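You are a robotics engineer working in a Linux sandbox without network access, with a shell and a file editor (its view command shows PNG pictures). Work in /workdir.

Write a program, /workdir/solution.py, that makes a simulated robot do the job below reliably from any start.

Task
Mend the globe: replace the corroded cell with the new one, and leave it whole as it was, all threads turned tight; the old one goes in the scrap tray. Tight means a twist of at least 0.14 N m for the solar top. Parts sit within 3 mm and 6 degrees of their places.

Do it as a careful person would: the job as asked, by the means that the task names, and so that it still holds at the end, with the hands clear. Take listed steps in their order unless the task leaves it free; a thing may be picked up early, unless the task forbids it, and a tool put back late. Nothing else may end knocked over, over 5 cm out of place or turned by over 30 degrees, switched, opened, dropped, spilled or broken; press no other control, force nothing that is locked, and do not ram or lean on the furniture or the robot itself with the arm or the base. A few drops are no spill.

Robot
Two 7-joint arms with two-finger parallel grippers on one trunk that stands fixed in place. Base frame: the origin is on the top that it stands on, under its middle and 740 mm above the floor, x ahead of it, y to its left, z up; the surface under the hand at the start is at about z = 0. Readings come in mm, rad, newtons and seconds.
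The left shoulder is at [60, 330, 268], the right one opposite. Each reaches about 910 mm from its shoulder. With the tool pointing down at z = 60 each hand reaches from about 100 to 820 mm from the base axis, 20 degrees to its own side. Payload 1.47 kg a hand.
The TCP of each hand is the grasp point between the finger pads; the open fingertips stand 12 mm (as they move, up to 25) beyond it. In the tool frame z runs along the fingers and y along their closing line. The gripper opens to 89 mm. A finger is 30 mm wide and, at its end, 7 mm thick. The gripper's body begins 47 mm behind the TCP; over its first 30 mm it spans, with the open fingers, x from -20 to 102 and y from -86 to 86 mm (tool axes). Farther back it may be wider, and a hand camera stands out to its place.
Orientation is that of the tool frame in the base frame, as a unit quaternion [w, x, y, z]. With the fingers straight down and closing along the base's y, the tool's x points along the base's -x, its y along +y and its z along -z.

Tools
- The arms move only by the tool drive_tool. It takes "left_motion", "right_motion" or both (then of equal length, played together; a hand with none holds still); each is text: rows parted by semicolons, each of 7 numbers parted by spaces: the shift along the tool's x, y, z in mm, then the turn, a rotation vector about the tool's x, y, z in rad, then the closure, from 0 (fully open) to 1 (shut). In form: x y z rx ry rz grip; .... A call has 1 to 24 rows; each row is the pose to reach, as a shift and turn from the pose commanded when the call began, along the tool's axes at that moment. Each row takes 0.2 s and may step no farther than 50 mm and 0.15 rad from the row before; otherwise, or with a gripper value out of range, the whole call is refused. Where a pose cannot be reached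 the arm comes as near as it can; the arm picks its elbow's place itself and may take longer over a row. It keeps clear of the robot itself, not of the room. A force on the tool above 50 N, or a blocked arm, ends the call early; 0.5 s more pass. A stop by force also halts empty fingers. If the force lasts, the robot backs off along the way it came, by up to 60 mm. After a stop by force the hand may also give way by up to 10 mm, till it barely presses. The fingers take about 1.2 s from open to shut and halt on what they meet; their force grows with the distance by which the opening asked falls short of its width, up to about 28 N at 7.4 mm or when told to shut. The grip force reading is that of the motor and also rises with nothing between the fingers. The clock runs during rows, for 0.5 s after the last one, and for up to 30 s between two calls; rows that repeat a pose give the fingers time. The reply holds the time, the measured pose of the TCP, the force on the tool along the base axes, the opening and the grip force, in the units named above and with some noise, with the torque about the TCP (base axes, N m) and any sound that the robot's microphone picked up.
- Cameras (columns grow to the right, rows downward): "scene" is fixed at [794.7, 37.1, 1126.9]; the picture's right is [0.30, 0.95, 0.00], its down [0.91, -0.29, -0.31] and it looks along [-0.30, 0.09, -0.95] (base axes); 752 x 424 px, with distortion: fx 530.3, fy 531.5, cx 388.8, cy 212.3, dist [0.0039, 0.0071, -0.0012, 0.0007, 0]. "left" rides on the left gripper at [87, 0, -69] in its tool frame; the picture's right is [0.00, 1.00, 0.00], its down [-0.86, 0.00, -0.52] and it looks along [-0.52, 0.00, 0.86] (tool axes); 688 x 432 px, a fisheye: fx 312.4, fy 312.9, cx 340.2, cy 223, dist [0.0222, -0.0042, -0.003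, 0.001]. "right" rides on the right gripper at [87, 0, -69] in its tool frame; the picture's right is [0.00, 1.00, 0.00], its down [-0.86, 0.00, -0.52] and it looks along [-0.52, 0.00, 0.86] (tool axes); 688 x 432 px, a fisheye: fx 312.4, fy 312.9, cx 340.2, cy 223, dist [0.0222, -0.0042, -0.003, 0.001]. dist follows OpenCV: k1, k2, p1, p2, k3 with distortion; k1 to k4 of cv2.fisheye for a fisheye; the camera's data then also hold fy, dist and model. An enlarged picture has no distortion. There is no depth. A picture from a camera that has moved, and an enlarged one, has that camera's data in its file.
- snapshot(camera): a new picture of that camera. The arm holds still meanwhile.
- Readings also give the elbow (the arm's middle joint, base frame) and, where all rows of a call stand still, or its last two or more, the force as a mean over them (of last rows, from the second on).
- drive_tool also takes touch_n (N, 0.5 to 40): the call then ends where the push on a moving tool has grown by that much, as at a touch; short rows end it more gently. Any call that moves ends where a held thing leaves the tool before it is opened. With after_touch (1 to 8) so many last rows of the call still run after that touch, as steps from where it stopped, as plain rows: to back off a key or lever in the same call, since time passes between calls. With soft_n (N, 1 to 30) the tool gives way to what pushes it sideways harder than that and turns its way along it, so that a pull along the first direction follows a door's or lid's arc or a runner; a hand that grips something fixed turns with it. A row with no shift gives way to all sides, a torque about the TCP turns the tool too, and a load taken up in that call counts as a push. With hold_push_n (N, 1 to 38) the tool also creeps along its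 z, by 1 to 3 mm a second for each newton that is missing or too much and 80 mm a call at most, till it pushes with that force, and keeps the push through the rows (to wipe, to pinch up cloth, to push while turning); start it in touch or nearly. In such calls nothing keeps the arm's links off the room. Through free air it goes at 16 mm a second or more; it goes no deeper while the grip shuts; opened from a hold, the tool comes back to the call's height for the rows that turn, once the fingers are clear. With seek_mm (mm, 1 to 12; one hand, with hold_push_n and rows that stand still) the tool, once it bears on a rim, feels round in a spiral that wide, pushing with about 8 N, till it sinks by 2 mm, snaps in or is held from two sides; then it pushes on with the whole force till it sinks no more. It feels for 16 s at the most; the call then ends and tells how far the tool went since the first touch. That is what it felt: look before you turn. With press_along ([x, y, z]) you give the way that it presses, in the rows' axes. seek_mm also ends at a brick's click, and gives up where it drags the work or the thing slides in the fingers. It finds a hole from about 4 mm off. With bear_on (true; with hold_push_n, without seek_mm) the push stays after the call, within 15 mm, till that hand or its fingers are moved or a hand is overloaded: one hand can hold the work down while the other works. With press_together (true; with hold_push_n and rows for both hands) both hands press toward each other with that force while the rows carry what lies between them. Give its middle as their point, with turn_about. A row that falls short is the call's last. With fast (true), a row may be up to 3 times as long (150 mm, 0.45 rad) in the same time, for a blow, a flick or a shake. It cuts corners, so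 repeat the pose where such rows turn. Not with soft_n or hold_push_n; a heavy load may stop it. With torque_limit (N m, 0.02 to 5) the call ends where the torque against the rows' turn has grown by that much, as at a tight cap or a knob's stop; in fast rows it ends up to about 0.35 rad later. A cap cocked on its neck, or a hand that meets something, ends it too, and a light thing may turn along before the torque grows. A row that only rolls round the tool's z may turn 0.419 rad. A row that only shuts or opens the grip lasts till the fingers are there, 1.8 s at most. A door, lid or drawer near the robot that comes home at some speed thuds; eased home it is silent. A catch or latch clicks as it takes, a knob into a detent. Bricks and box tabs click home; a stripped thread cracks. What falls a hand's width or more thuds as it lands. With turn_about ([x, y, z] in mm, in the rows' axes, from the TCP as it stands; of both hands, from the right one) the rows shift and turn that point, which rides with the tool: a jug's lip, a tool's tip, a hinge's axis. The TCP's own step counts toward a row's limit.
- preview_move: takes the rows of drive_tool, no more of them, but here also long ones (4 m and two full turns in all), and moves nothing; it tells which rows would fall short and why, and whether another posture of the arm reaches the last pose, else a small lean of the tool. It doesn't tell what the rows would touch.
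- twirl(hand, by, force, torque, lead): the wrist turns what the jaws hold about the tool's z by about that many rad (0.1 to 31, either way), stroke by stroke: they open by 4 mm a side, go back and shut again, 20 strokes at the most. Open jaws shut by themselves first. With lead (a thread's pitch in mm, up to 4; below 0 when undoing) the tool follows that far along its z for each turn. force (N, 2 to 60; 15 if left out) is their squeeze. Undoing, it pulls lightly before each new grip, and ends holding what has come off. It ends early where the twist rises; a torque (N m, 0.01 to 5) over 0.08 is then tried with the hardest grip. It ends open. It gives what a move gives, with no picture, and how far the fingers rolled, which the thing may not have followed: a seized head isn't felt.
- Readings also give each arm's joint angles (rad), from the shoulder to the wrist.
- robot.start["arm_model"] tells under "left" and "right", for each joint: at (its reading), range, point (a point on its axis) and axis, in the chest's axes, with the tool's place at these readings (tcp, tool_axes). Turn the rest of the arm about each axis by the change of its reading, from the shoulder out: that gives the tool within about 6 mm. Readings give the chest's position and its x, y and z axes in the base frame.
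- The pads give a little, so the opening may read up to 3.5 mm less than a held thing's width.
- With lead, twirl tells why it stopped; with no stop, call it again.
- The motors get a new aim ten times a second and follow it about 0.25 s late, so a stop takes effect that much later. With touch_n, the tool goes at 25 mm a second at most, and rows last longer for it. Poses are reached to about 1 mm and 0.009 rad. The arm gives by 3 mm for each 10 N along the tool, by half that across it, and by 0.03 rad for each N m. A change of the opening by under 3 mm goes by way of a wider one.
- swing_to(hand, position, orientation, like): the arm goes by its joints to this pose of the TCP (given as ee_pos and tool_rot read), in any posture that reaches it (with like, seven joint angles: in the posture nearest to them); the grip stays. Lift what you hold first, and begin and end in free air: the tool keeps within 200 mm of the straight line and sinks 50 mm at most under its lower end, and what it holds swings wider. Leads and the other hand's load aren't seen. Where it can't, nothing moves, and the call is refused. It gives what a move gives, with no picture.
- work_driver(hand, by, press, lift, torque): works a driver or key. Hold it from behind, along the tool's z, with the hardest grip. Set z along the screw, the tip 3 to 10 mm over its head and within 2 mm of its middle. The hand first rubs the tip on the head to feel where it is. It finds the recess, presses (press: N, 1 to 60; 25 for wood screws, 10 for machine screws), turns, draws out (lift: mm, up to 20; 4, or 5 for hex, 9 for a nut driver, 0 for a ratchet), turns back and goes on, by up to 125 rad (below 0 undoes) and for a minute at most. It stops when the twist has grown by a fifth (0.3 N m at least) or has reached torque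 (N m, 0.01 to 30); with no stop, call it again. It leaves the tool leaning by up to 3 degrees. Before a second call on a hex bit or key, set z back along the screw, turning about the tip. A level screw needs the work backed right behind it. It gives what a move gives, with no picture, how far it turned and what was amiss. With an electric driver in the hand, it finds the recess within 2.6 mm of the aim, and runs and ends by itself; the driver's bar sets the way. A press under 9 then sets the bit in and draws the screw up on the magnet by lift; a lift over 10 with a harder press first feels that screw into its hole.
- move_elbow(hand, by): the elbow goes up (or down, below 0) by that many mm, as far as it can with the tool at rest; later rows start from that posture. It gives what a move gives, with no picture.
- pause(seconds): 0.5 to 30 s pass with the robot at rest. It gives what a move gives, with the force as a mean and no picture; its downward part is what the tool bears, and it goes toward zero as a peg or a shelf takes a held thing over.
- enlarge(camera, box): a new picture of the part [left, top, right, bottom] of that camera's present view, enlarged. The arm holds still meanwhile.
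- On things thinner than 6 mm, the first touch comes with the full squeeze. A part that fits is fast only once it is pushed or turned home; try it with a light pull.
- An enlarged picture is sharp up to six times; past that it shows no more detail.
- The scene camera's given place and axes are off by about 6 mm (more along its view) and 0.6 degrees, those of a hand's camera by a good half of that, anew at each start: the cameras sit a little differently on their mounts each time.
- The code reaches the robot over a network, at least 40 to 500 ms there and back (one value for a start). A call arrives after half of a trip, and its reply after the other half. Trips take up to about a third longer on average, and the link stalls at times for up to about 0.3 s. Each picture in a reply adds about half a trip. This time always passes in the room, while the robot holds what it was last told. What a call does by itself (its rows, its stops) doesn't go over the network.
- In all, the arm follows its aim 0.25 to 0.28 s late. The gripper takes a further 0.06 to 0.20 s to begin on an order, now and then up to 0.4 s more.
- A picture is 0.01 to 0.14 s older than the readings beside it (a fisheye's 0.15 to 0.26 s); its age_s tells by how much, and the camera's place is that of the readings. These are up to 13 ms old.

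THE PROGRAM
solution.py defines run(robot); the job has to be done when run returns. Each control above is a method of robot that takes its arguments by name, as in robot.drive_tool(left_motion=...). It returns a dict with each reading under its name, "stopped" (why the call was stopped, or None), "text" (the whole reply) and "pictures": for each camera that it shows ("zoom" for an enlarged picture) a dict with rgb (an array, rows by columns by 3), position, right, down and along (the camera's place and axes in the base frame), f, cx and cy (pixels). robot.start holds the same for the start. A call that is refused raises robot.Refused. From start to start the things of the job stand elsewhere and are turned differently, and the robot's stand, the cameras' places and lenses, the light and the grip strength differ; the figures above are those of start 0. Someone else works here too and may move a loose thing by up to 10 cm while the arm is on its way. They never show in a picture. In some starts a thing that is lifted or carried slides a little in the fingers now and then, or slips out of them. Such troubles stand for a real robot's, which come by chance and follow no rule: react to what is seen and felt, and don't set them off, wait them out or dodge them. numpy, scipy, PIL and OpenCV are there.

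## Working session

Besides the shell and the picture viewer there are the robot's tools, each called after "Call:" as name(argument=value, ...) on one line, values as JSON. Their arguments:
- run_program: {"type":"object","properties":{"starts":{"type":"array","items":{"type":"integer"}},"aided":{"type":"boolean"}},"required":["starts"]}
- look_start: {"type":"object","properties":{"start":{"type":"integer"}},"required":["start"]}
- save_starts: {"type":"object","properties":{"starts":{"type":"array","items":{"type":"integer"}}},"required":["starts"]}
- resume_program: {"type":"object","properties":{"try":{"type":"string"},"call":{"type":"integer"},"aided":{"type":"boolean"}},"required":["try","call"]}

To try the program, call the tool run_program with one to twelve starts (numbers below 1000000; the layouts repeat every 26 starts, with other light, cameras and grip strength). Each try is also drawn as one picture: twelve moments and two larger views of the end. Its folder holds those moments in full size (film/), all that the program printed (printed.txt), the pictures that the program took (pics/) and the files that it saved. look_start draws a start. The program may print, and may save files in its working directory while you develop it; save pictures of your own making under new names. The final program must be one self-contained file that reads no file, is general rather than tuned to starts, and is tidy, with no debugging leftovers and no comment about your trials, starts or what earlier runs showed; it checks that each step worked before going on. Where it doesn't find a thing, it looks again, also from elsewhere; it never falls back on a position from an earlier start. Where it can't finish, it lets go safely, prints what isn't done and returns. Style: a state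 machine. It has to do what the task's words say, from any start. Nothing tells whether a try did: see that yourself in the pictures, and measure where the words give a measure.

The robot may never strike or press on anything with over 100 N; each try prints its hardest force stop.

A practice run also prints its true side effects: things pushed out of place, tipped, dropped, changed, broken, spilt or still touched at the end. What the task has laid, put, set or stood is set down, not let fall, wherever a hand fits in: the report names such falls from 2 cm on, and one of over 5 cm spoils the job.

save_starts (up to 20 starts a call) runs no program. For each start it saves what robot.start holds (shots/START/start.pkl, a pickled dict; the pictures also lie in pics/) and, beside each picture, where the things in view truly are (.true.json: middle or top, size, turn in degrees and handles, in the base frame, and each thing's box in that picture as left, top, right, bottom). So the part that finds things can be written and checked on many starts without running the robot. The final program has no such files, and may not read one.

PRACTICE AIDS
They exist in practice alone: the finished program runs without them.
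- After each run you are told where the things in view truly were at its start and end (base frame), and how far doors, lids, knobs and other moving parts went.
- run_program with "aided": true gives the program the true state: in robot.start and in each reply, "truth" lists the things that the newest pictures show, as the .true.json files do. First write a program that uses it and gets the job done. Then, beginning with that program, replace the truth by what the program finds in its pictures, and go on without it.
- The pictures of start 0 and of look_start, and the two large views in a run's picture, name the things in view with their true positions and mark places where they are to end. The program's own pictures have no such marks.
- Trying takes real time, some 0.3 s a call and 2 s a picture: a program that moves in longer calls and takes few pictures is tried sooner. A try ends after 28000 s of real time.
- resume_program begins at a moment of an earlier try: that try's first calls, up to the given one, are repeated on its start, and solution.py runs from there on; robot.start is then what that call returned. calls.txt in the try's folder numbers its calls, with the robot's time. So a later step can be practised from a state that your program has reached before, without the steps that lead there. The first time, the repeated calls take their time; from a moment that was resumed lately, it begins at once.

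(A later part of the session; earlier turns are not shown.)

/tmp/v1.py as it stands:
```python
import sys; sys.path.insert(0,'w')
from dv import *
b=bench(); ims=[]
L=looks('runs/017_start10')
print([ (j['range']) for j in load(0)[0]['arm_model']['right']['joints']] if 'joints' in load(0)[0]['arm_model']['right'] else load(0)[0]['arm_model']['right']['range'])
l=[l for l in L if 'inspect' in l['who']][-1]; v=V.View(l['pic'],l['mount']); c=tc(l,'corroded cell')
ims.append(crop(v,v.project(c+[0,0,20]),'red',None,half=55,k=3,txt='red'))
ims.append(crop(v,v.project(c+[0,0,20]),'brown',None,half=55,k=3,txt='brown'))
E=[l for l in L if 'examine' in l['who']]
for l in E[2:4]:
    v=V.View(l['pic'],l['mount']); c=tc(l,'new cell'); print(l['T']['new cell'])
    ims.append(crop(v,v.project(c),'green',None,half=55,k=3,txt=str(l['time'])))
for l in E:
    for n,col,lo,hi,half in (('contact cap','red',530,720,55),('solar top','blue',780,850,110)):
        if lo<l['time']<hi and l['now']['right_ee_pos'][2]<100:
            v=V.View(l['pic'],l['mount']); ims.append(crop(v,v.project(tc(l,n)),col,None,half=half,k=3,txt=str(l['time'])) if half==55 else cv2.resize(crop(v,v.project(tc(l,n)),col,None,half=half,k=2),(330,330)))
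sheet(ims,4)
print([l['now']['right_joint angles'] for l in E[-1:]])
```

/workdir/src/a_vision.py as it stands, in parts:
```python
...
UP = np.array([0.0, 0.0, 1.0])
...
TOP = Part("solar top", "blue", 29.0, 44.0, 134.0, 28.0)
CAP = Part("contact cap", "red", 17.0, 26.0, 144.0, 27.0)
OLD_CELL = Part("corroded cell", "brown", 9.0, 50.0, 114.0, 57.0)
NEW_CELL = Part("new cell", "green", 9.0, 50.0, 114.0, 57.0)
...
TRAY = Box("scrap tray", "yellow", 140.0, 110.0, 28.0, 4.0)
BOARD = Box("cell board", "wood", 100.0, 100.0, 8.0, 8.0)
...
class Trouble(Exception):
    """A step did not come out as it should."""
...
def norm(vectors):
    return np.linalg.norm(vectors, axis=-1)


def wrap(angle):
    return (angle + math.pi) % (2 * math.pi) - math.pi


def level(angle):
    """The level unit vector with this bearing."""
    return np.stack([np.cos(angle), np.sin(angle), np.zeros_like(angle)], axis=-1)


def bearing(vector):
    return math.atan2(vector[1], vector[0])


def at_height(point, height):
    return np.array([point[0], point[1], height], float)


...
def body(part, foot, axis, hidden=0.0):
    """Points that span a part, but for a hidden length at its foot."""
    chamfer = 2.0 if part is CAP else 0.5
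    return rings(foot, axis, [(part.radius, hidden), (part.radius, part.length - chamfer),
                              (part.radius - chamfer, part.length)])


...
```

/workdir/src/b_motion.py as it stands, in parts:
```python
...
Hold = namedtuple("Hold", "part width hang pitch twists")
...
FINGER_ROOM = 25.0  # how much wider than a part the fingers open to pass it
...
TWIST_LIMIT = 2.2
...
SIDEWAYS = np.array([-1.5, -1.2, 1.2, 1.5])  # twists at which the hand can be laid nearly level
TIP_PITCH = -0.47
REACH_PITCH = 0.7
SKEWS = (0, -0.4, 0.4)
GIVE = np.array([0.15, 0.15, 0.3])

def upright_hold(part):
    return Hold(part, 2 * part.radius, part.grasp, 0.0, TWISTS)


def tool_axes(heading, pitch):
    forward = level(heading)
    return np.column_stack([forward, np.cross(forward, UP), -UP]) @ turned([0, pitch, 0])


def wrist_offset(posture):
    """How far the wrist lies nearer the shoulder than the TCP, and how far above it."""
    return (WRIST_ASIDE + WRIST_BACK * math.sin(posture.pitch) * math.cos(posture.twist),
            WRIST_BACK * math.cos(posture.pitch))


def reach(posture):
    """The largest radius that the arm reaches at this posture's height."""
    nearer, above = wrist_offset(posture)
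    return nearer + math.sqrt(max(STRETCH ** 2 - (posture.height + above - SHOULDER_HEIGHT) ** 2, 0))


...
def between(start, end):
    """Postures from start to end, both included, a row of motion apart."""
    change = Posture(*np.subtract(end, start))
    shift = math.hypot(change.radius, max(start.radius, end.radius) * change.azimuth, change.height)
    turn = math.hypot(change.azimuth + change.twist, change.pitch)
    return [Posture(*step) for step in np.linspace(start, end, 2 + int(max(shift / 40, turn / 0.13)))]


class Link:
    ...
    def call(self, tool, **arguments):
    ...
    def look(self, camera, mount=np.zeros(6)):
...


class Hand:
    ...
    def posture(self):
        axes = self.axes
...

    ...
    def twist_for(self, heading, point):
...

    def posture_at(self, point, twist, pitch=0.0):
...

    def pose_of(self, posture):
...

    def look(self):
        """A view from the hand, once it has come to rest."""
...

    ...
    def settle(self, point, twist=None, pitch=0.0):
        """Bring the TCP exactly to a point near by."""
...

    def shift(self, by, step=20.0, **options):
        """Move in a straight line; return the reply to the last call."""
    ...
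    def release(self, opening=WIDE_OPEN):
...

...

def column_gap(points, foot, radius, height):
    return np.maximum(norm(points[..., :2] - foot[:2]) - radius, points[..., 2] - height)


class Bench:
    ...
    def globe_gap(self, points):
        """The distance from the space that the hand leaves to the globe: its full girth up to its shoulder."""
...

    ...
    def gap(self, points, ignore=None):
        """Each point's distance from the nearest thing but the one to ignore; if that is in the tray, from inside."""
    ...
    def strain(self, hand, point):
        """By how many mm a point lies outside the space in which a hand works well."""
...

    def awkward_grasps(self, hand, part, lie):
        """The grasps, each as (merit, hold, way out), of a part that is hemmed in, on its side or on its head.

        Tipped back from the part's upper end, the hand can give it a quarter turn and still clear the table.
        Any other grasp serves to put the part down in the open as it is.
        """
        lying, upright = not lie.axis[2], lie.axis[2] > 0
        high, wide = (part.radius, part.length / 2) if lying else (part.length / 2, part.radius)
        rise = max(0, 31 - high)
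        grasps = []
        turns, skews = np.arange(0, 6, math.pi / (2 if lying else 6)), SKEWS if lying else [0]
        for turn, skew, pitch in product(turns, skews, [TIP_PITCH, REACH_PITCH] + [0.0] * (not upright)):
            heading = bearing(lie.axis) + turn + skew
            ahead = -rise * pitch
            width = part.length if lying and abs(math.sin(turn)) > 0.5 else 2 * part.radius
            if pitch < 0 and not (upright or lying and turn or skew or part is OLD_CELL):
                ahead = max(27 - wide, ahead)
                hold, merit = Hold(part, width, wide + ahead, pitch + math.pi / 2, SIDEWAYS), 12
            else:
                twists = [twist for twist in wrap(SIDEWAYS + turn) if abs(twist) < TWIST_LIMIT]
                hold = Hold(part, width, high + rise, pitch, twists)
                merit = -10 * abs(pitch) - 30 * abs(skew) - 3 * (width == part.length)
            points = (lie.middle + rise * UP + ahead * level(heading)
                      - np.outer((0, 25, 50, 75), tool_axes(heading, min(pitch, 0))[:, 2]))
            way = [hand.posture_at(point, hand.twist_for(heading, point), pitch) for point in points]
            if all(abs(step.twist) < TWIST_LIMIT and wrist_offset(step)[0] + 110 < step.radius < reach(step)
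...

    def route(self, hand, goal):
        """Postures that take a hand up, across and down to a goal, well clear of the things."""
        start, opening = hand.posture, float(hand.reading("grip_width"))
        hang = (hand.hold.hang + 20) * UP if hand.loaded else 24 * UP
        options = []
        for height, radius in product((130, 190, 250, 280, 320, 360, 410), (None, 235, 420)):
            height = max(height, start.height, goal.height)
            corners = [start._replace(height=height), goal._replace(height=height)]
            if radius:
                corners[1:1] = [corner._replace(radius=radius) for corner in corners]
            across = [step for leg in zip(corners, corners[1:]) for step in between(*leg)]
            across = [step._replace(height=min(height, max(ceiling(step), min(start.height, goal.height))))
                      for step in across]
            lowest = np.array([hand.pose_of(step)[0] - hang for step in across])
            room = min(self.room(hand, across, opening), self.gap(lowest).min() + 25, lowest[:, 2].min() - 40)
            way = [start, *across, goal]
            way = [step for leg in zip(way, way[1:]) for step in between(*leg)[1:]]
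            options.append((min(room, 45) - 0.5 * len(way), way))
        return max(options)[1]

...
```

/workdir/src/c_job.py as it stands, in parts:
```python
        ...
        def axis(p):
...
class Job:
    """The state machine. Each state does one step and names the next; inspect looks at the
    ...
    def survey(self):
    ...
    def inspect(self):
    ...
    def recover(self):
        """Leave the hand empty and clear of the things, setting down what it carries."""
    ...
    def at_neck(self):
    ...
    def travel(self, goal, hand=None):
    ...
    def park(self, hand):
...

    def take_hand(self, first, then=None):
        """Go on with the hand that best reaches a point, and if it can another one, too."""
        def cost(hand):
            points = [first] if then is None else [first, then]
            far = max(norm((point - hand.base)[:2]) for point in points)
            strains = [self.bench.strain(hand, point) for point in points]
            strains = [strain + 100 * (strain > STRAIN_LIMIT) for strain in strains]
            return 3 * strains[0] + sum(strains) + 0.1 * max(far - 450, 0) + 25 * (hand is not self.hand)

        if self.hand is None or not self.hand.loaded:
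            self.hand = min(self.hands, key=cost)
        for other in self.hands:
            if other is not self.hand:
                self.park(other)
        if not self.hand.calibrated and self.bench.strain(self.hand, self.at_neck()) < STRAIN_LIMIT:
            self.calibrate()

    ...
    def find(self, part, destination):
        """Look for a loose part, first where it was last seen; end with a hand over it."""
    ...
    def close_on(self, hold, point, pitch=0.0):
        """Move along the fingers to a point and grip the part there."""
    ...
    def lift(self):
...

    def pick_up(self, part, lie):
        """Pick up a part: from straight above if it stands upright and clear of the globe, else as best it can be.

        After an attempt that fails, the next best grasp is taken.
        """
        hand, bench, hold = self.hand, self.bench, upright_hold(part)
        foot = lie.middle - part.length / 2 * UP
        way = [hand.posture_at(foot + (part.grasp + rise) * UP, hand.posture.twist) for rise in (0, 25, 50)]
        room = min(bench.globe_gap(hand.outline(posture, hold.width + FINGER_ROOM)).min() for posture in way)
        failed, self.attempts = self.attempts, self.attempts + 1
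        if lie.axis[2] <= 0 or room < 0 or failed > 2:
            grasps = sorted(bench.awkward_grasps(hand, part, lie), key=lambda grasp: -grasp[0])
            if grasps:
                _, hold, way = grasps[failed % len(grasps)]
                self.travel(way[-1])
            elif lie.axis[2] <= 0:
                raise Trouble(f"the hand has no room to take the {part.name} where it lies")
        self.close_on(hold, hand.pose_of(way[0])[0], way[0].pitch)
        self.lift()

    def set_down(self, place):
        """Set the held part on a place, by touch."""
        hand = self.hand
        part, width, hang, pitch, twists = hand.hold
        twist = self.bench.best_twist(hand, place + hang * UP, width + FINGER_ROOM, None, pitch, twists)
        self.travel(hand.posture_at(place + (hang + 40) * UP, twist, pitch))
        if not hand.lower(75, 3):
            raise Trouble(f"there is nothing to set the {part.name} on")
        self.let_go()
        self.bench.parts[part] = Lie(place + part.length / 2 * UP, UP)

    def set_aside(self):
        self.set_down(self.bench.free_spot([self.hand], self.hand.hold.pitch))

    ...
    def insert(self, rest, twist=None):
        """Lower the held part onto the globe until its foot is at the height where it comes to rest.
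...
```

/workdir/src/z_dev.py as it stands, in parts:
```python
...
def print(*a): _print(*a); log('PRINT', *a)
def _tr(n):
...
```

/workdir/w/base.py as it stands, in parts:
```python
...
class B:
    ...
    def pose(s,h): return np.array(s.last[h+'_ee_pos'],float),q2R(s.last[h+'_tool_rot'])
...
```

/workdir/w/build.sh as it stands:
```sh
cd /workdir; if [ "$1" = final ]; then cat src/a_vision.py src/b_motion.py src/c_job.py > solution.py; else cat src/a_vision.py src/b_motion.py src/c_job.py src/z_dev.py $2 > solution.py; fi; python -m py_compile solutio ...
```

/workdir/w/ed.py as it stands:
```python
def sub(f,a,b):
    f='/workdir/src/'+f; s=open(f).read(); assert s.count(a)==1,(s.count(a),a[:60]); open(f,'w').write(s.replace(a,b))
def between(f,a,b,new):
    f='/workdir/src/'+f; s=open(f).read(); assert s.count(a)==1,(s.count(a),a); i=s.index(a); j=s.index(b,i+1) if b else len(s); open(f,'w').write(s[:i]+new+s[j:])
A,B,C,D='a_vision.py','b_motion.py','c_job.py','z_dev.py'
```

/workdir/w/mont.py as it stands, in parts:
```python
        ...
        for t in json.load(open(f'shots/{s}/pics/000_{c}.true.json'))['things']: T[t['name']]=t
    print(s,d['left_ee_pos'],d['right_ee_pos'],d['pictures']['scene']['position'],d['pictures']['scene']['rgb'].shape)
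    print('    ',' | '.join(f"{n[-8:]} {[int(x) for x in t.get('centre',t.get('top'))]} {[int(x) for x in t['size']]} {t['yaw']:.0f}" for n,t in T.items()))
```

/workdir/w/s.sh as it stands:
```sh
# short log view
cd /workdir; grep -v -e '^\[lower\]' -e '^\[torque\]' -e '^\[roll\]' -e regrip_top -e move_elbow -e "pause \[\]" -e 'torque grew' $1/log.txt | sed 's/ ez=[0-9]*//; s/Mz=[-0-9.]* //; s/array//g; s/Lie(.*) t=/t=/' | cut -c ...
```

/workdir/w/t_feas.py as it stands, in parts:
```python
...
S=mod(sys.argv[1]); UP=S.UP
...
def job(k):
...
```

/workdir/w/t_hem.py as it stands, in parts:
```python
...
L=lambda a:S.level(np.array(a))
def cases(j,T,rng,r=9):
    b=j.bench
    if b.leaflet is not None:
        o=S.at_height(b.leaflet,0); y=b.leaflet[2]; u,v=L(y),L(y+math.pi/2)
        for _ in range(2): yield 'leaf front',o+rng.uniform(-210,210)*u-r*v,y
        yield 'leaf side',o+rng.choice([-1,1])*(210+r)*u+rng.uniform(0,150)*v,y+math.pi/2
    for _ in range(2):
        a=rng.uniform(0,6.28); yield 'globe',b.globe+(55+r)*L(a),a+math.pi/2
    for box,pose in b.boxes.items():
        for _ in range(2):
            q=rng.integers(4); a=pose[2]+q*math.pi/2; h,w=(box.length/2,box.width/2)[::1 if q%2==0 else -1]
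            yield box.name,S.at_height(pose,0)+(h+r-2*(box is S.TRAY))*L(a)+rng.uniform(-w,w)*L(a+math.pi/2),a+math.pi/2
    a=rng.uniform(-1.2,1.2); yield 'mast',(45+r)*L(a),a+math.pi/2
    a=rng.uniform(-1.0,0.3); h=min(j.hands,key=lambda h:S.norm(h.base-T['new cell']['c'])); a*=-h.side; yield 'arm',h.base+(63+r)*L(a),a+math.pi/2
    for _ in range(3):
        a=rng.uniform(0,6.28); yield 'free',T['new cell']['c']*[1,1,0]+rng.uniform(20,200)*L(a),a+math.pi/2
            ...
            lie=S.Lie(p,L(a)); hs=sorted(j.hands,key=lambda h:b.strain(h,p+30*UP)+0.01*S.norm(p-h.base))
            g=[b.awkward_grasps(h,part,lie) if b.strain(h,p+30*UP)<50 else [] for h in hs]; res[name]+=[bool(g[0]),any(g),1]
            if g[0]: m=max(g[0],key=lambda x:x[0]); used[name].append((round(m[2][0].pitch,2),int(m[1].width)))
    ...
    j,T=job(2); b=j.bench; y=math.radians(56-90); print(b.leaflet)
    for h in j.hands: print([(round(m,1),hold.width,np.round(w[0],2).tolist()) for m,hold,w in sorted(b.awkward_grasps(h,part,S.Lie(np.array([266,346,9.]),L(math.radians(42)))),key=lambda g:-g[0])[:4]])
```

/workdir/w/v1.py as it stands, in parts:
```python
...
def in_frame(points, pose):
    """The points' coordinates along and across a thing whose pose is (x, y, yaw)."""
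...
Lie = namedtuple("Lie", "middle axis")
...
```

```bash
cd /workdir && diff -rq src src_bak_055; python - <<'E'
import sys; sys.path.insert(0,'w')
from ed import *
sub(B,'''TIP_PITCH = -0.47
REACH_PITCH = 0.7
SKEWS = (0, -0.4, 0.4)
''','''UTMOST_TWIST = 2.75
TIP_PITCH = -0.47
PITCHES = (TIP_PITCH, -0.25, 0.0, 0.35, 0.7)
SKEWS = (0, -0.4, 0.4)
OFFSETS = (0, -7, 7)  # of the fingers from the axis of a lying part that they take by its ends
''')
between(B,'    def awkward_grasps(','    def route(','''    def awkward_grasps(self, hand, part, lie):
        """Those of a part's grasps that a hand has reach and room for, each as (merit, hold, way out)."""
        # The fingertips may come as near to the things as the part itself lies.
        slack = max(0, part.radius - self.gap(lie.middle, part))
        grasps = []
        for merit, hold, point, heading, pitch in grasps_of(part, lie):
            points = point - np.outer((0, 25, 50, 75), tool_axes(heading, min(pitch, 0))[:, 2])
            way = [hand.posture_at(point, hand.twist_for(heading, point), pitch) for point in points]
            if all(abs(step.twist) < UTMOST_TWIST and wrist_offset(step)[0] + 110 < step.radius < reach(step)
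                   for step in way):
                outline = np.array([hand.outline(step, hold.width + FINGER_ROOM) for step in way])
                room = (self.gap(outline, part) + slack * (norm((outline - lie.middle)[..., :2]) < 70)).min()
                twist = abs(way[0].twist)
                if room > 0:
                    grasps.append((merit + min(room, 15) - abs(twist - 1.2) - 25 * (twist > TWIST_LIMIT), hold, way))
        return grasps

''')
sub(B,'''def column_gap(''','''def grasps_of(part, lie):
    """The grasps of a part that is hemmed in, on its side or on its head: (merit, hold, point, heading, pitch).

    Tipped back from the part's upper end, the hand can give it a quarter turn and still clear the table.
    Any other grasp serves to put the part down in the open as it is.
    """
    lying, upright = not lie.axis[2], lie.axis[2] > 0
    high, wide = (part.radius, part.length / 2) if lying else (part.length / 2, part.radius)
    for turn in np.arange(0, 6, math.pi / (2 if lying else 6)):
        by_ends = lying and abs(math.sin(turn)) > 0.5
        width, rise = (part.length, max(0, 29 - high)) if by_ends else (2 * part.radius, max(0, 31 - high))
        twists = [twist for twist in wrap(SIDEWAYS + turn) if abs(twist) < TWIST_LIMIT]
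        for skew, offset, pitch in product(SKEWS if lying else [0], OFFSETS if by_ends else [0], PITCHES):
            heading = bearing(lie.axis) + turn + skew
            ahead = offset - rise * pitch
            if pitch == TIP_PITCH and not (upright or lying and turn or skew or part is OLD_CELL):
                ahead = max(27 - wide, ahead)
                hold, merit = Hold(part, width, wide + ahead, pitch + math.pi / 2, SIDEWAYS), 12
            else:
                hold = Hold(part, width, high + rise, pitch, twists)
                merit = -10 * abs(pitch) - 30 * abs(skew) - 3 * by_ends - 0.4 * abs(offset)
            if abs(ahead) < part.radius + 8 and (pitch or not upright):
                yield merit, hold, lie.middle + rise * UP + ahead * level(heading), heading, pitch


def column_gap(''')
E
sed -i 's/b.globe+(55+r)/b.globe+(71.6+r)/; s/L(math.radians(42))/L(math.radians(135))/; s/if b.strain(h,p+30\*UP)<50 else/if b.strain(h,p+30*UP)<200 else/' w/t_hem.py; cat src/a_vision.py src/b_motion.py src/c_job.py > w/v1.py; python w/t_hem.py w/final_055.py | cut -c1-50; time python w/t_hem.py w/v1.py
```

```text
leaf front near hand/either/n [ 3  3 22] {(0.7, 50
globe near hand/either/n [36 40 49] {(-0.47, 50): 
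cell board near hand/either/n [30 30 39] {(-0.47, 
free near hand/either/n [57 59 62] {(0.0, 18): 25,
leaf side near hand/either/n [ 2  2 12] {(-0.47, 5
arm near hand/either/n [ 0  0 13] {}
scrap tray near hand/either/n [ 6  8 16] {(0.0, 50
mast near hand/either/n [0 3 7] {}
[469.58760697 477.31748127   0.97738438]
[]
[]
leaf front near hand/either/n [16 19 22] {(-0.47, 50): 12, (0.0, 50): 4}
globe near hand/either/n [42 45 49] {(-0.47, 50): 27, (0.7, 50): 9, (-0.25, 50): 6}
cell board near hand/either/n [36 37 39] {(0.0, 50): 11, (-0.47, 50): 10, (0.35, 50): 3, (-0.47, 18): 2, (-0.25, 50): 4, (0.7, 18): 1, (0.7, 50): 5}
free near hand/either/n [59 60 62] {(0.0, 18): 25, (-0.47, 18): 18, (0.7, 18): 2, (0.35, 18): 1, (-0.25, 50): 4, (-0.25, 18): 3, (0.0, 50): 3, (-0.47, 50): 3}
leaf side near hand/either/n [ 4  5 12] {(-0.47, 50): 3, (-0.25, 50): 1}
arm near hand/either/n [ 5  5 13] {(-0.47, 50): 5}
scrap tray near hand/either/n [14 14 16] {(0.0, 50): 10, (-0.25, 50): 2, (0.7, 50): 1, (0.35, 50): 1}
mast near hand/either/n [4 4 7] {(-0.25, 50): 4}
[469.58760697 477.31748127   0.97738438]
[]
[]
real	0m41.231s
user	0m40.630s
sys	0m0.093s
```

```bash
cd /workdir && cat > w/t_one.py <<'E'
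import sys; sys.path.insert(0,'/workdir/w')
from t_hem import *
j,T=job(2); b=j.bench; part=S.NEW_CELL; lie=S.Lie(np.array([266,346,9.]),L(math.radians(135)))
print('in leaflet frame',S.in_frame(lie.middle,b.leaflet)); slack=max(0,9-b.gap(lie.middle,part))
for hand in j.hands:
    o=[]
    for merit,hold,point,heading,pitch in S.grasps_of(part,lie):
        pts=point-np.outer((0,25,50,75),S.tool_axes(heading,min(pitch,0))[:,2]); way=[hand.posture_at(p,hand.twist_for(heading,p),pitch) for p in pts]
        out=np.array([hand.outline(s,hold.width+25) for s in way]); g=b.gap(out,part)+slack*(S.norm((out-lie.middle)[...,:2])<70)
        o.append((round(g.min(),1),np.unravel_index(g.argmin(),g.shape),hold.width,pitch,round(way[0].twist,2),'inner',round(min(s.radius-S.wrist_offset(s)[0] for s in way)),'outer',round(min(S.reach(s)-s.radius for s in way)),round(merit,1)))
    for x in sorted(o,key=lambda x:-x[0])[:14]: print(hand.name,*[np.array(v).tolist() for v in x])
E
python w/t_one.py w/v1.py
```

```text
in leaflet frame (np.float64(-222.7118709530553), np.float64(95.34997185473702))
left -8.9 [2, 108] 50.0 -0.47 -1.96 inner 81 outer 534 -22.5
left -14.9 [0, 0] 50.0 -0.47 -1.99 inner 81 outer 537 -19.7
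left -18.6 [1, 108] 50.0 -0.25 -2.01 inner 100 outer 521 -17.5
left -18.7 [1, 108] 50.0 -0.25 -1.98 inner 100 outer 521 -20.3
left -19.5 [0, 36] 50.0 0.7 1.17 inner 63 outer 560 -22.0
left -21.8 [0, 0] 50.0 -0.47 -2.02 inner 81 outer 538 -22.5
left -22.4 [0, 0] 50.0 -0.25 -2.04 inner 101 outer 520 -20.3
left -25.6 [0, 8] 18.0 -0.47 -1.22 inner 173 outer 422 -16.7
left -26.3 [0, 36] 50.0 0.7 1.14 inner 61 outer 562 -24.8
left -27.3 [0, 38] 18.0 0.7 1.95 inner 194 outer 429 -19.0
left -29.4 [1, 103] 50.0 0.7 0.75 inner 4 outer 619 -10.0
left -31.1 [0, 70] 50.0 0.0 -2.0 inner 128 outer 492 -17.8
left -31.2 [0, 70] 50.0 0.0 -2.41 inner 125 outer 494 -5.8
left -31.6 [0, 8] 18.0 -0.25 -1.24 inner 152 outer 457 -14.5
right -7.4 [0, 2] 50.0 -0.47 2.64 inner 490 outer 107 -10.5
right -8.1 [0, 0] 50.0 -0.47 3.05 inner 469 outer 122 -22.5
right -8.3 [0, 20] 50.0 -0.25 2.64 inner 551 outer 59 -8.3
right -8.7 [0, 0] 50.0 -0.25 3.05 inner 539 outer 67 -20.3
right -14.3 [0, 2] 50.0 -0.47 2.65 inner 496 outer 101 -7.7
right -14.9 [0, 2] 50.0 -0.25 2.65 inner 557 outer 53 -5.5
right -14.9 [0, 0] 50.0 -0.47 3.05 inner 476 outer 115 -19.7
right -15.5 [0, 0] 50.0 -0.25 3.05 inner 546 outer 60 -17.5
right -19.5 [0, 36] 50.0 0.7 -0.09 inner 458 outer 165 -22.0
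right -21.1 [0, 2] 50.0 -0.47 2.65 inner 501 outer 95 -10.5
right -21.7 [0, 2] 50.0 -0.25 2.65 inner 563 outer 47 -8.3
right -21.8 [0, 0] 50.0 -0.47 3.05 inner 483 outer 108 -22.5
right -22.4 [0, 0] 50.0 -0.25 3.05 inner 553 outer 53 -20.3
right -24.8 [0, 9] 50.0 -0.25 2.24 inner 575 outer 40 -20.3
```

```bash
cd /workdir && grep -n "^def body" -A10 src/a_vision.py; python - <<'E'
import sys; sys.path.insert(0,'w')
from ed import *
sub(B,'''        slack = max(0, part.radius - self.gap(lie.middle, part))
''','''        slack = max(0, 3 - self.gap(body(part, lie.middle - part.length / 2 * lie.axis, lie.axis), part).min())
''')
sub(C,'''        if self.hand is None or not self.hand.loaded:
            self.hand = min(self.hands, key=cost)
        for other in self.hands:
            if other is not self.hand:
                self.park(other)
''','''        if self.hand is None or not self.hand.loaded:
            self.hand = min(self.hands, key=cost)
        self.make_way_for(self.hand)
''')
sub(C,'''            for other in self.hands:
                if other is not hand:
                    self.park(other)
            hand.release()
''','''            self.make_way_for(hand)
            hand.release()
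''')
sub(C,'''    def take_hand(self''','''    def make_way_for(self, hand):
        for other in self.hands:
            if other is not hand:
                self.park(other)

    def take_hand(self''')
between(C,'    def pick_up(','    def set_down(','''    def pick_up(self, part, lie):
        """Pick up a part: from straight above if it stands upright and clear of the globe, else as best it can be."""
        hand, bench, hold = self.hand, self.bench, upright_hold(part)
        foot = lie.middle - part.length / 2 * UP
        way = [hand.posture_at(foot + (part.grasp + rise) * UP, hand.posture.twist) for rise in (0, 25, 50)]
        room = min(bench.globe_gap(hand.outline(posture, hold.width + FINGER_ROOM)).min() for posture in way)
        failed, self.attempts = self.attempts, self.attempts + 1
        if lie.axis[2] <= 0 or room < 0 or failed > 2:
            grasp = self.reach_for(part, lie, failed)
            if grasp:
                hold, way = grasp
            elif lie.axis[2] <= 0:
                raise Trouble(f"neither hand has room to take the {part.name} where it lies")
        self.close_on(hold, self.hand.pose_of(way[0])[0], way[0].pitch)
        self.lift()

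    def reach_for(self, part, lie, failed):
        """Bring this hand, or else the other, to the start of an awkward grasp; return its hold and way, or None.

        After each attempt that has failed, the next best grasp is taken.
        """
        for hand in sorted(self.hands, key=lambda one: one is not self.hand):
            grasps = sorted(self.bench.awkward_grasps(hand, part, lie), key=lambda grasp: -grasp[0])
            if grasps:
                _, hold, way = grasps[failed % len(grasps)]
                self.make_way_for(hand)
                self.hand = hand
                hand.release(hold.width + FINGER_ROOM)
                self.travel(way[-1])
                return hold, way
        return None

''')
E
cat > w/x_resume.py <<'E'

# ======================= practice only: state at a resumed moment
_init0 = Job.__init__
def _init(self, robot):
    _init0(self, robot)
    self.link.fallen[NEW_CELL] = np.array([315., 222., 0.]); self.scrapped = self.loosened = True; self.crown = None
    self.bench.parts[TOP] = Lie(np.array([370., -79, 22]), UP); self.bench.parts[CAP] = Lie(np.array([641., 188, 13]), UP)
Job.__init__ = _init
E
cat src/a_vision.py src/b_motion.py src/c_job.py > w/v1.py; python w/t_hem.py w/v1.py | cut -c1-250; sh w/build.sh dev w/x_resume.py
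```

```text
110:def body(part, foot, axis, hidden=0.0):
111-    """Points that span a part, but for a hidden length at its foot."""
112-    chamfer = 2.0 if part is CAP else 0.5
113-    return rings(foot, axis, [(part.radius, hidden), (part.radius, part.length - chamfer),
114-                              (part.radius - chamfer, part.length)])
115-
116-
117-def globe_rim(view, axis, swell=1.0):
118-    """Points of the circle that bounds the globe's ball in a view."""
119-    middle = at_height(axis, GLOBE_MIDDLE)
120-    sight = view.origin - middle
leaf front near hand/either/n [18 21 22] {(0.0, 50): 15, (-0.47, 50): 1, (-0.25, 50): 2}
globe near hand/either/n [42 45 49] {(-0.47, 50): 26, (0.7, 50): 9, (-0.25, 50): 7}
cell board near hand/either/n [38 39 39] {(0.0, 18): 20, (-0.47, 18): 4, (0.0, 50): 5, (-0.47, 50): 2, (0.7, 18): 1, (-0.25, 18): 1, (-0.25, 50): 2, (0.7, 50): 3}
free near hand/either/n [60 60 62] {(0.0, 18): 25, (-0.47, 18): 19, (0.35, 18): 1, (-0.25, 50): 4, (-0.25, 18): 4, (0.7, 18): 1, (0.0, 50): 3, (-0.47, 50): 3}
leaf side near hand/either/n [ 4  7 12] {(-0.47, 50): 2, (-0.25, 50): 2}
arm near hand/either/n [ 5  5 13] {(-0.47, 50): 5}
scrap tray near hand/either/n [16 16 16] {(0.0, 50): 12, (-0.25, 50): 2, (0.7, 50): 1, (0.35, 50): 1}
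mast near hand/either/n [4 4 7] {(-0.25, 50): 4}
[469.58760697 477.31748127   0.97738438]
[]
[(np.float64(-36.8), 50.0, [692.26, 1.29, 29.0, 2.64, -0.47])]
1721 solution.py
```

Call:
resume_program(try="060_start26002", call=173, aided=true)

```text
start 26002: the program ran to its end; ended at 445 s after 127 calls; force stops 0; side effects: none; picture: runs/061_start26002/film.png
truly, at the start (base frame, mm): globe lantern middle [454.0, 111.0, 72.0], turned 61.0 degrees; new cell middle [315.0, 222.0, 25.0], turned 38.0 degrees; solar top middle [454.0, 111.0, 156.0], turned 61.0 degrees; scrap tray top [191.0, 26.0, 4.0], turned 37.0 degrees; scrap tray middle [191.0, 26.0, 14.0], turned 37.0 degrees; globe lantern leaflet middle [390.0, 531.0, 133.0], turned 56.0 degrees
truly, at the end (base frame, mm): globe lantern middle [455.0, 111.0, 72.0], turned 61.0 degrees; new cell middle [266.0, 346.0, 9.0], turned 42.0 degrees; contact cap middle [641.0, 188.0, 13.0], turned 75.0 degrees; solar top middle [370.0, -79.0, 22.0], turned 37.0 degrees; corroded cell middle [189.0, 26.0, 29.0], turned 8.0 degrees; scrap tray top [191.0, 25.0, 4.0], turned 37.0 degrees; cell board middle [533.0, 311.0, 12.0], turned 29.0 degrees; scrap tray middle [191.0, 25.0, 14.0], turned 37.0 degrees; globe lantern leaflet middle [390.0, 531.0, 133.0], turned 56.0 degrees
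put_in_new_cell: neither hand has room to take the new cell where it lies
put_in_new_cell: neither hand has room to take the new cell where it lies
put_in_new_cell: neither hand has room to take the new cell where it lies
put_in_new_cell: neither hand has room to take the new cell where it lies
put_in_new_cell: neither hand has room to take the new cell where it lies
put_in_new_cell: neither hand has room to take the new cell where it lies
Not finished: the new cell is not in place under its cap; the solar top is not screwed tight
```

```bash
cd /workdir && cp w/final_055.py solution.py; sh w/s.sh runs/061_start26002 230 | head -50
```

```text
[survey] -> inspect  ERR globe lantern [12.68  4.59] leaf=[480.4  481.     0.96] boxes={'scrap tray': ([195.43,  32.97,   0.65]), 'cell board': ([542.87, 317.73,   2.07])} parts={'solar top': ([370., -79.,  22.]), 'contact cap': (
[calibrate] -> None t=289.4 l p=[473.2 128.7 248.6] b=-1.98 F=[ 0.6  0.  -0.2] w=88.7 ERR scrap tray [-5.24  0.59] mount=[-0.39 -0.1  -4.27] [ 0.3  -0.09  0.07]
[inspect] -> put_in_new_cell t=294.8 l p=[429.1 126.4 250.9] b=-0.01 F=[0.6 0.2 0.5] w=88.7 ERR globe lantern [-0.15  0.72] g=[454.85 111.72] crown=None
[examine] new cell [274.67 354.04  25.  ] -> t=313.1 l p=[294.7 314.7 204.1] b=-0.76 F=[ 0.5 -0.1 -1. ] w=88.7 ERR new cell [-1.57  3.13  0.  ] (([264.43, 349.13,   9.  ]), ([ 0.68, -0.73,  0.  ])) tilt=90
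   ROOM new cell -54.1 globe 128.4
PRINT put_in_new_cell: neither hand has room to take the new cell where it lies
[recover] -> None t=317.5 l p=[293.8 315.3 263.2] b=-0.76 F=[ 0.3 -0.3 -0.2] w=88.7 
[inspect] -> put_in_new_cell t=321.3 l p=[428.5 126.8 249.5] b=-0.00 F=[-0.1  0.   0.6] w=88.7 ERR globe lantern [-0.47  0.66] g=[454.53 111.66] crown=None
[examine] new cell [264.43 349.13   9.  ] -> t=337.7 l p=[295.6 317.2 200.8] b=-0.78 F=[ 0.1 -0.5  0.4] w=88.7 ERR new cell [-1.58  3.47  0.  ] (([264.42, 349.47,   9.  ]), ([ 0.67, -0.74, -0.  ])) tilt=90
   ROOM new cell -54.6 globe 128.5
PRINT put_in_new_cell: neither hand has room to take the new cell where it lies
[recover] -> None t=342.1 l p=[294.2 316.5 264.1] b=-0.77 F=[ 0.2 -0.2  0.2] w=88.7 
[inspect] -> put_in_new_cell t=345.9 l p=[426.3 124.8 248.9] b=0.00 F=[-0.8  0.1 -0.1] w=88.7 ERR globe lantern [-0.4   0.69] g=[454.6  111.69] crown=None
[examine] new cell [264.42 349.47   9.  ] -> t=362.7 l p=[296.2 316.4 201.6] b=-0.76 F=[-0.7 -1.1  0.6] w=88.7 ERR new cell [-1.26  3.38  0.  ] (([264.74, 349.38,   9.  ]), ([ 0.68, -0.73,  0.  ])) tilt=90
   ROOM new cell -54.5 globe 128.3
PRINT put_in_new_cell: neither hand has room to take the new cell where it lies
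[recover] -> None t=367.1 l p=[295.7 316.2 263.1] b=-0.76 F=[ 0.5 -1.1  0.1] w=88.7 
[inspect] -> put_in_new_cell t=370.9 l p=[430.8 128.8 252.8] b=-0.13 F=[ 0.3  0.3 -0.7] w=88.7 ERR globe lantern [-0.09  0.47] g=[454.91 111.47] crown=None
[examine] new cell [264.74 349.38   9.  ] -> t=387.8 l p=[294.  314.9 204.5] b=-0.77 F=[-0.2  0.   0.9] w=88.7 ERR new cell [-1.52  3.76  0.  ] (([264.48, 349.76,   9.  ]), ([ 0.68, -0.73,  0.  ])) tilt=90
   ROOM new cell -54.7 globe 129.1
PRINT put_in_new_cell: neither hand has room to take the new cell where it lies
[recover] -> None t=392.1 l p=[295.7 316.  264.6] b=-0.77 F=[-0.1 -0.8 -0.6] w=88.7 
[inspect] -> put_in_new_cell t=396.0 l p=[428.9 125.2 250.7] b=0.00 F=[-0.3 -0.1 -0.3] w=88.7 ERR globe lantern [-0.12  0.61] g=[454.88 111.61] crown=None
[examine] new cell [264.48 349.76   9.  ] -> t=412.3 l p=[294.7 316.1 203.1] b=-0.76 F=[ 0.   0.1 -0.4] w=88.7 ERR new cell [-1.57  3.24  0.  ] (([264.43, 349.24,   9.  ]), ([ 0.69, -0.73,  0.  ])) tilt=90
   ROOM new cell -54.1 globe 128.6
PRINT put_in_new_cell: neither hand has room to take the new cell where it lies
[recover] -> None t=416.7 l p=[294.3 318.  265.4] b=-0.76 F=[-0.1 -0.8  1. ] w=88.7 
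[inspect] -> put_in_new_cell t=420.6 l p=[428.7 124.5 247.2] b=0.00 F=[ 0.5  0.1 -0.3] w=88.7 ERR globe lantern [-0.28  0.96] g=[454.72 111.96] crown=None
[examine] new cell [264.43 349.24   9.  ] -> t=437.0 l p=[294.6 316.7 203.9] b=-0.77 F=[-1.  -0.3  0.4] w=88.7 ERR new cell [-1.71  3.33  0.  ] (([264.29, 349.33,   9.  ]), ([ 0.68, -0.73, -0.  ])) tilt=90
   ROOM new cell -54.3 globe 128.4
PRINT put_in_new_cell: neither hand has room to take the new cell where it lies
[recover] -> None t=441.4 l p=[294.3 316.6 263.4] b=-0.77 F=[0.4 0.2 1.1] w=88.7 
[inspect] -> put_in_new_cell t=445.3 l p=[428.5 125.  247.6] b=-0.00 F=[-0.3 -0.6  0.1] w=88.7 ERR globe lantern [-0.07  0.67] g=[454.93 111.67] crown=None
PRINT Not finished: the new cell is not in place under its cap; the solar top is not screwed tight
END 445.3 cpu 9.884348434
```

```bash
cd /workdir && python - <<'E'
import sys; sys.path.insert(0,'w')
from ed import *
sub(B,"UTMOST_TWIST = 2.75","UTMOST_TWIST = 2.9")
sub(B,"SKEWS = (0, -0.4, 0.4)","SKEWS = (0, -0.2, 0.2, -0.4, 0.4)")
sub(B,"hold = Hold(part, width, high + rise, pitch, twists)","hold = Hold(part, width + 8 * abs(skew) * by_ends, high + rise, pitch, twists)")
s=open('w/t_one.py').read()
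s=s.replace("lie=S.Lie(np.array([266,346,9.]),L(math.radians(135)))","lie=S.Lie(np.array([264.4,349.3,9.]),L(math.radians(133))); b.leaflet=np.array([480.4,481,0.96])").replace("slack=max(0,9-b.gap(lie.middle,part))","slack=max(0,3-b.gap(S.body(part,lie.middle-25*lie.axis,lie.axis),part).min()); print(slack)").replace("[:14]","[:6]")
open('w/t_one.py','w').write(s)
E
cat src/a_vision.py src/b_motion.py src/c_job.py > w/v1.py; python w/t_one.py w/v1.py
```

```text
in leaflet frame (np.float64(-231.7678465368921), np.float64(101.41279658727309))
5.130840749700468
left -13.6 [2, 108] 53.2 -0.47 -2.01 inner 74 outer 544 -22.5
left -14.1 [2, 108] 53.2 -0.47 -2.04 inner 74 outer 546 -19.7
left -14.5 [2, 108] 53.2 -0.47 -2.08 inner 74 outer 547 -22.5
left -17.0 [0, 36] 51.6 0.7 0.91 inner 23 outer 600 -16.0
left -17.2 [0, 8] 18.0 -0.47 -1.27 inner 166 outer 429 -16.7
left -17.6 [0, 11] 18.0 0.7 2.09 inner 216 outer 407 -13.0
right 8.6 [0, 2] 51.6 -0.47 2.81 inner 481 outer 112 -16.5
right 2.7 [0, 70] 51.6 -0.25 2.81 inner 547 outer 61 -14.3
right 1.6 [0, 2] 51.6 -0.47 2.81 inner 487 outer 106 -13.7
right 0.3 [0, 0] 53.2 -0.47 3.01 inner 473 outer 118 -22.5
right -0.2 [0, 2] 50.0 -0.47 2.6 inner 496 outer 101 -10.5
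right -0.3 [0, 0] 53.2 -0.25 3.01 inner 543 outer 64 -20.3
```

```bash
cd /workdir && sh w/build.sh dev w/x_resume.py
```

```text
1721 solution.py
```

Call:
resume_program(try="060_start26002", call=173, aided=true)

```text
start 26002: the program ran to its end; ended at 775 s after 329 calls; force stops 0; side effects: none; picture: runs/062_start26002/film.png
truly, at the start (base frame, mm): globe lantern middle [454.0, 111.0, 72.0], turned 61.0 degrees; new cell middle [315.0, 222.0, 25.0], turned 38.0 degrees; solar top middle [454.0, 111.0, 156.0], turned 61.0 degrees; scrap tray top [191.0, 26.0, 4.0], turned 37.0 degrees; scrap tray middle [191.0, 26.0, 14.0], turned 37.0 degrees; globe lantern leaflet middle [390.0, 531.0, 133.0], turned 56.0 degrees
truly, at the end (base frame, mm): globe lantern middle [456.0, 111.0, 72.0], turned 60.0 degrees; solar top middle [456.0, 111.0, 156.0], turned 6.0 degrees; corroded cell middle [189.0, 26.0, 29.0], turned 8.0 degrees; scrap tray top [191.0, 25.0, 4.0], turned 37.0 degrees; globe lantern leaflet middle [390.0, 531.0, 133.0], turned 56.0 degrees; cell board middle [533.0, 311.0, 12.0], turned 29.0 degrees
The globe is mended: new cell in, cap clicked home, top tight, old cell in the tray.
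```

```bash
cd /workdir && cp w/final_055.py solution.py; sh w/s.sh runs/062_start26002 210 | grep -v ROOM | tail -n +4 | head -36
```

```text
[examine] new cell [274.67 354.04  25.  ] -> t=314.0 l p=[295.2 315.4 204.7] b=-0.76 F=[-0.1  0.  -0.6] w=88.7 ERR new cell [-1.56  2.99  0.  ] (([264.44, 348.99,   9.  ]), ([ 0.68, -0.73, -0.  ])) tilt=90
[close_on] ('new cell', 51.6, 29.0, -0.47) [254.93 335.62  29.  ] -0.47 -> None t=338.4 r p=[254.9 335.3  28.7] b=2.81 F=[-0.4 -0.6  0.4] w=50.7 
[set_down] [ 250. -110.    0.] -> None t=359.7 r p=[ 250.2 -111.1   89.3] b=-0.07 F=[0.1 0.6 0. ] w=76.2 
[calibrate] -> None t=385.3 r p=[444.2 135.1 250.1] b=-1.98 F=[ 0.2  0.  -0.3] w=76.2 ERR scrap tray [-2.9 -0.6] mount=[-0.08 -1.4   2.26] [ 0.1  -0.24 -0.25]
[examine] new cell [ 250. -110.   25.] -> t=404.4 r p=[212.5 -82.3  62.9] b=1.11 F=[ 0.2 -0.2  0.6] w=88.6 ERR new cell [-1.6   2.02  0.  ] (([ 237.4 , -118.98,    9.  ]), ([-0.53,  0.85,  0.  ])) tilt=90
[close_on] ('new cell', 18.0, 31.0, 0.0) [ 237.4  -118.98   31.  ] 0.0 -> None t=419.9 r p=[ 237.3 -118.8   31.1] b=1.26 F=[ 0.6  1.2 -0.2] w=17.7 
[set_down] [ 310. -190.    0.] -> None t=433.2 r p=[ 308.5 -189.2   91.3] b=1.49 F=[-0.2  0.4  0.3] w=42.9 
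[examine] new cell [ 310. -190.   25.] -> t=446.4 r p=[ 288.7 -154.3   64.3] b=1.38 F=[-0.3  0.   0.6] w=88.7 ERR new cell [ 1.39 -3.    0.  ] (([ 310.39, -195.  ,    9.  ]), ([-0.45,  0.89, -0.  ])) tilt=90
[close_on] ('new cell', 18.0, 35.34, 1.1) [ 305.77 -185.75   31.  ] -0.47 -> None t=463.9 r p=[ 306.  -186.    30.7] b=1.52 F=[-1.   0.5 -0.6] w=17.4 
[set_down] [480. -50.   0.] -> None t=481.3 r p=[479.  -50.   92.3] b=1.50 F=[ 0.2 -0.3 -0.2] w=42.6 
    > 489.4 swing_to []
   UNWOUND [ 2.66 -0.78 -2.35  1.92  0.59  1.08 -2.25] [ 0.33  0.24 -0.22  1.69  1.03  1.75 -2.08] [480.4 -51.7 349.7]
[examine] new cell [480. -50.  25.] -> t=505.0 r p=[466.1 -30.6 112.7] b=-1.83 F=[-1.2  1.1  1. ] w=88.6 ERR new cell [-1.16  1.25  0.  ] (([468.84, -28.75,  25.  ]), ([0., 0., 1.])) tilt=0
[close_on] ('new cell', 18.0, 57.0, 0.0) [468.84 -28.75  57.  ] 0.0 -> None t=519.2 r p=[468.7 -28.9  57.7] b=-1.83 F=[0.2 1.1 1.3] w=17.9 
   held new cell 2.5 true [ 1.47 -0.34  0.8 ] tilt 0
    > 544.0 drive_tool ['the right tool went since the first touch: [-0.7, -0.7, -27.4]', 'stopped in row 4 (right hand): it sank and bears again, or is held from two sides; the commanded pose is now the measur
[insert] 114.0 -> None t=547.2 r p=[454.1 110.8 171.6] b=-0.13 F=[ 0.3 -0.3  0.6] w=17.9 
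[inspect] -> press_on_cap t=554.3 r p=[435.   89.5 250.9] b=0.00 F=[0.  0.1 0.2] w=42.9 ERR globe lantern [-0.67  1.69] g=[454.33 112.69] crown=new cell
[examine] contact cap [641. 188.  13.] -> t=572.5 l p=[640.1 187.2  83.5] b=-0.12 F=[-1.1  0.   0.4] w=88.7 ERR contact cap [-0.68  1.2   0.  ] (([640.32, 189.2 ,  13.  ]), ([0., 0., 1.])) tilt=0
[close_on] ('contact cap', 34.0, 27.0, 0.0) [640.32 189.2   27.  ] 0.0 -> None t=584.9 l p=[640.2 189.7  27. ] b=-0.13 F=[ 0.8 -0.4  1.1] w=33.3 
   held contact cap 0.0 true [ 1.05 -0.15 -0.7 ] tilt 0
    > 608.2 drive_tool ['the left tool went since the first touch: [-2.1, 0.7, -16.7]', 'stopped in row 4 (left hand): it sank and bears again, or is held from two sides; the commanded pose is now the measured 
[insert] 145.0 -> None t=611.4 l p=[454.  112.  171.7] b=-0.00 F=[-0.5  0.   0.3] w=33.3 
    > 626.2 drive_tool ['heard: snap']
[press_until_click] -> None t=627.6 l p=[452.5 112.4 233.7] b=0.00 F=[-0.7 -0.3  0.4] w=0.0 
[inspect] -> put_on_top t=629.8 l p=[429.9 125.4 250. ] b=-0.00 F=[ 0.2 -0.4  0.4] w=0.0 ERR globe lantern [-0.19  0.93] g=[454.81 111.93] crown=contact cap
[examine] solar top [370. -79.  22.] -> t=641.3 l p=[369.  -78.5  84.5] b=-0.00 F=[ 0.2  0.5 -0.6] w=88.8 ERR solar top [0.48 0.87 0.  ] (([370.48, -78.13,  22.  ]), ([0., 0., 1.])) tilt=0
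[close_on] ('solar top', 58.0, 28.0, 0.0) [370.48 -78.13  28.  ] 0.0 -> None t=651.1 l p=[370.1 -78.3  28.1] b=0.00 F=[ 1.  -0.2 -0.2] w=58.1 
   held solar top 0.2 true [ 1.35  0.46 -0.59] tilt 0
    > 680.2 drive_tool ['the left tool went since the first touch: [-0.8, -2.5, -5.2]', 'stopped in row 4 (left hand): it sank and bears again, or is held from two sides; the commanded pose is now the measured 
[insert] 138.5 2.2 -> None t=683.4 l p=[454.8 109.7 166.7] b=2.20 F=[-0.1  1.   0. ] w=58.1 
[screw_down] -> True t=762.8 l p=[455.4 110.8 161.2] b=0.53 F=[-5.6  2.7 10.7] w=57.7 
[inspect] -> finish t=770.2 l p=[426.5 112.8 249. ] b=0.49 F=[ 0.1  0.2 -0.2] w=82.8 ERR globe lantern [0.25 0.68] g=[456.25 111.68] crown=solar top
PRINT The globe is mended: new cell in, cap clicked home, top tight, old cell in the tray.
END 774.5 cpu 13.481900268
```

```bash
cd /workdir && cat > w/x_roll.py <<'E'

# ======================= practice only: roll the new cell against something, then fetch it out
_S = dict(flip=False)
_te = Job.tell_ends
def _tell(self, part, lie, view):
    return lie._replace(axis=-lie.axis) if _S['flip'] else _te(self, part, lie, view)
Job.tell_ends = _tell
def _L(a): return level(np.array(a))
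def _targets(b, kind, rng):
    for _ in range(60):
        if kind.startswith('leaf') and b.leaflet is not None:
            o = at_height(b.leaflet, 0); u, v = _L(b.leaflet[2]), _L(b.leaflet[2] + math.pi / 2); s = rng.choice([-1, 1])
            yield (o + rng.uniform(-190, 190) * u, -v) if kind == 'leaf front' else (o + s * 210 * u + rng.uniform(25, 70) * v, s * u)
        elif kind == 'globe':
            n = _L(rng.uniform(0, 6.28)); yield b.globe + 72 * n, n
        elif kind in ('tray', 'board') and {'tray': TRAY, 'board': BOARD}[kind] in b.boxes:
            box = {'tray': TRAY, 'board': BOARD}[kind]; pose = b.boxes[box]; q = rng.integers(4); a = pose[2] + q * math.pi / 2
            yield at_height(pose, 0) + (box.length, box.width)[q % 2] / 2 * _L(a) + rng.uniform(-20, 20) * _L(a + math.pi / 2), _L(a)
def _launch(b, h, kinds, rng):
    for kind in kinds:
        for p, n in _targets(b, kind, rng):
            for d, s in product((30, 45, 60, 80), (1, -1)):
                pts = [p + (d + r) * n + 31 * UP for r in (0, 30, 60)]; way = [h.posture_at(q, h.twist_for(bearing(s * n), q)) for q in pts]
                if max(abs(w.twist) for w in way) < 2.2 and max(b.strain(h, q) for q in pts) < 10 and b.room(h, way, 75) > 2: return kind, p, n, way[-1]
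def run(robot):
    job = Job(robot); _J.append(job); b = job.bench; part = NEW_CELL
    for t in robot.start.get('truth') or []: _T[t['name']] = t
    rng = np.random.default_rng(int(abs(sum(robot.start['left_ee_pos']) + sum(robot.start['right_ee_pos'])) * 10))
    job.survey(); job.inspect(); _S['flip'] = True
    job.pick_up(part, job.find(part, job.at_neck())); job.set_aside()
    lie = job.find(part, job.at_neck()); h = job.hand; _S['flip'] = False
    _, hold, way = max([g for g in b.awkward_grasps(h, part, lie) if not g[1].pitch and g[1].width == 50], key=lambda g: g[0])
    job.travel(way[-1]); job.close_on(hold, h.pose_of(way[0])[0]); job.lift()
    kind, p, n, start = _launch(b, h, [rng.choice(['leaf front'] * 3 + ['leaf side', 'tray', 'globe', 'globe', 'board']), 'tray', 'globe'], rng)
    job.travel(start._replace(height=80)); h.settle(h.pose_of(start)[0]); h.loaded = False; h.opening = 75.0; s = -15 * n @ h.axes
    job.link.call('drive_tool', **{h.name + '_motion': ';'.join(f'{s[0]*i} {s[1]*i} {s[2]*i} 0 0 0 {g}' for i, g in ((1, 1), (2, 1), (3, 0.16), (4, 0.16), (4, 0.16)))})
    h.shift(90 * UP); job.link.call('pause', seconds=3); job.link.fallen[part] = p; job.inspect()
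    print('STAGED', kind, 'aim', p[:2].round(), 'cell', _tr('new cell'), 'gap', round(float((_tr('new cell') - p) @ n) - 9))
    for _ in range(5):
        try:
            job.pick_up(part, job.find(part, job.at_neck())); print('TOOK', job.hand.name, np.round(job.hand.hold[1:4], 2)); job.set_aside()
            job.link.call('pause', seconds=3); job.hand.look(); print('OUT at', _tr('new cell'), 'spot', b.spots[-1]); return
        except Trouble as t:
            print('trouble', t); job.recover(); job.inspect()
E
sh w/build.sh dev w/x_roll.py
```

```text
1757 solution.py
```

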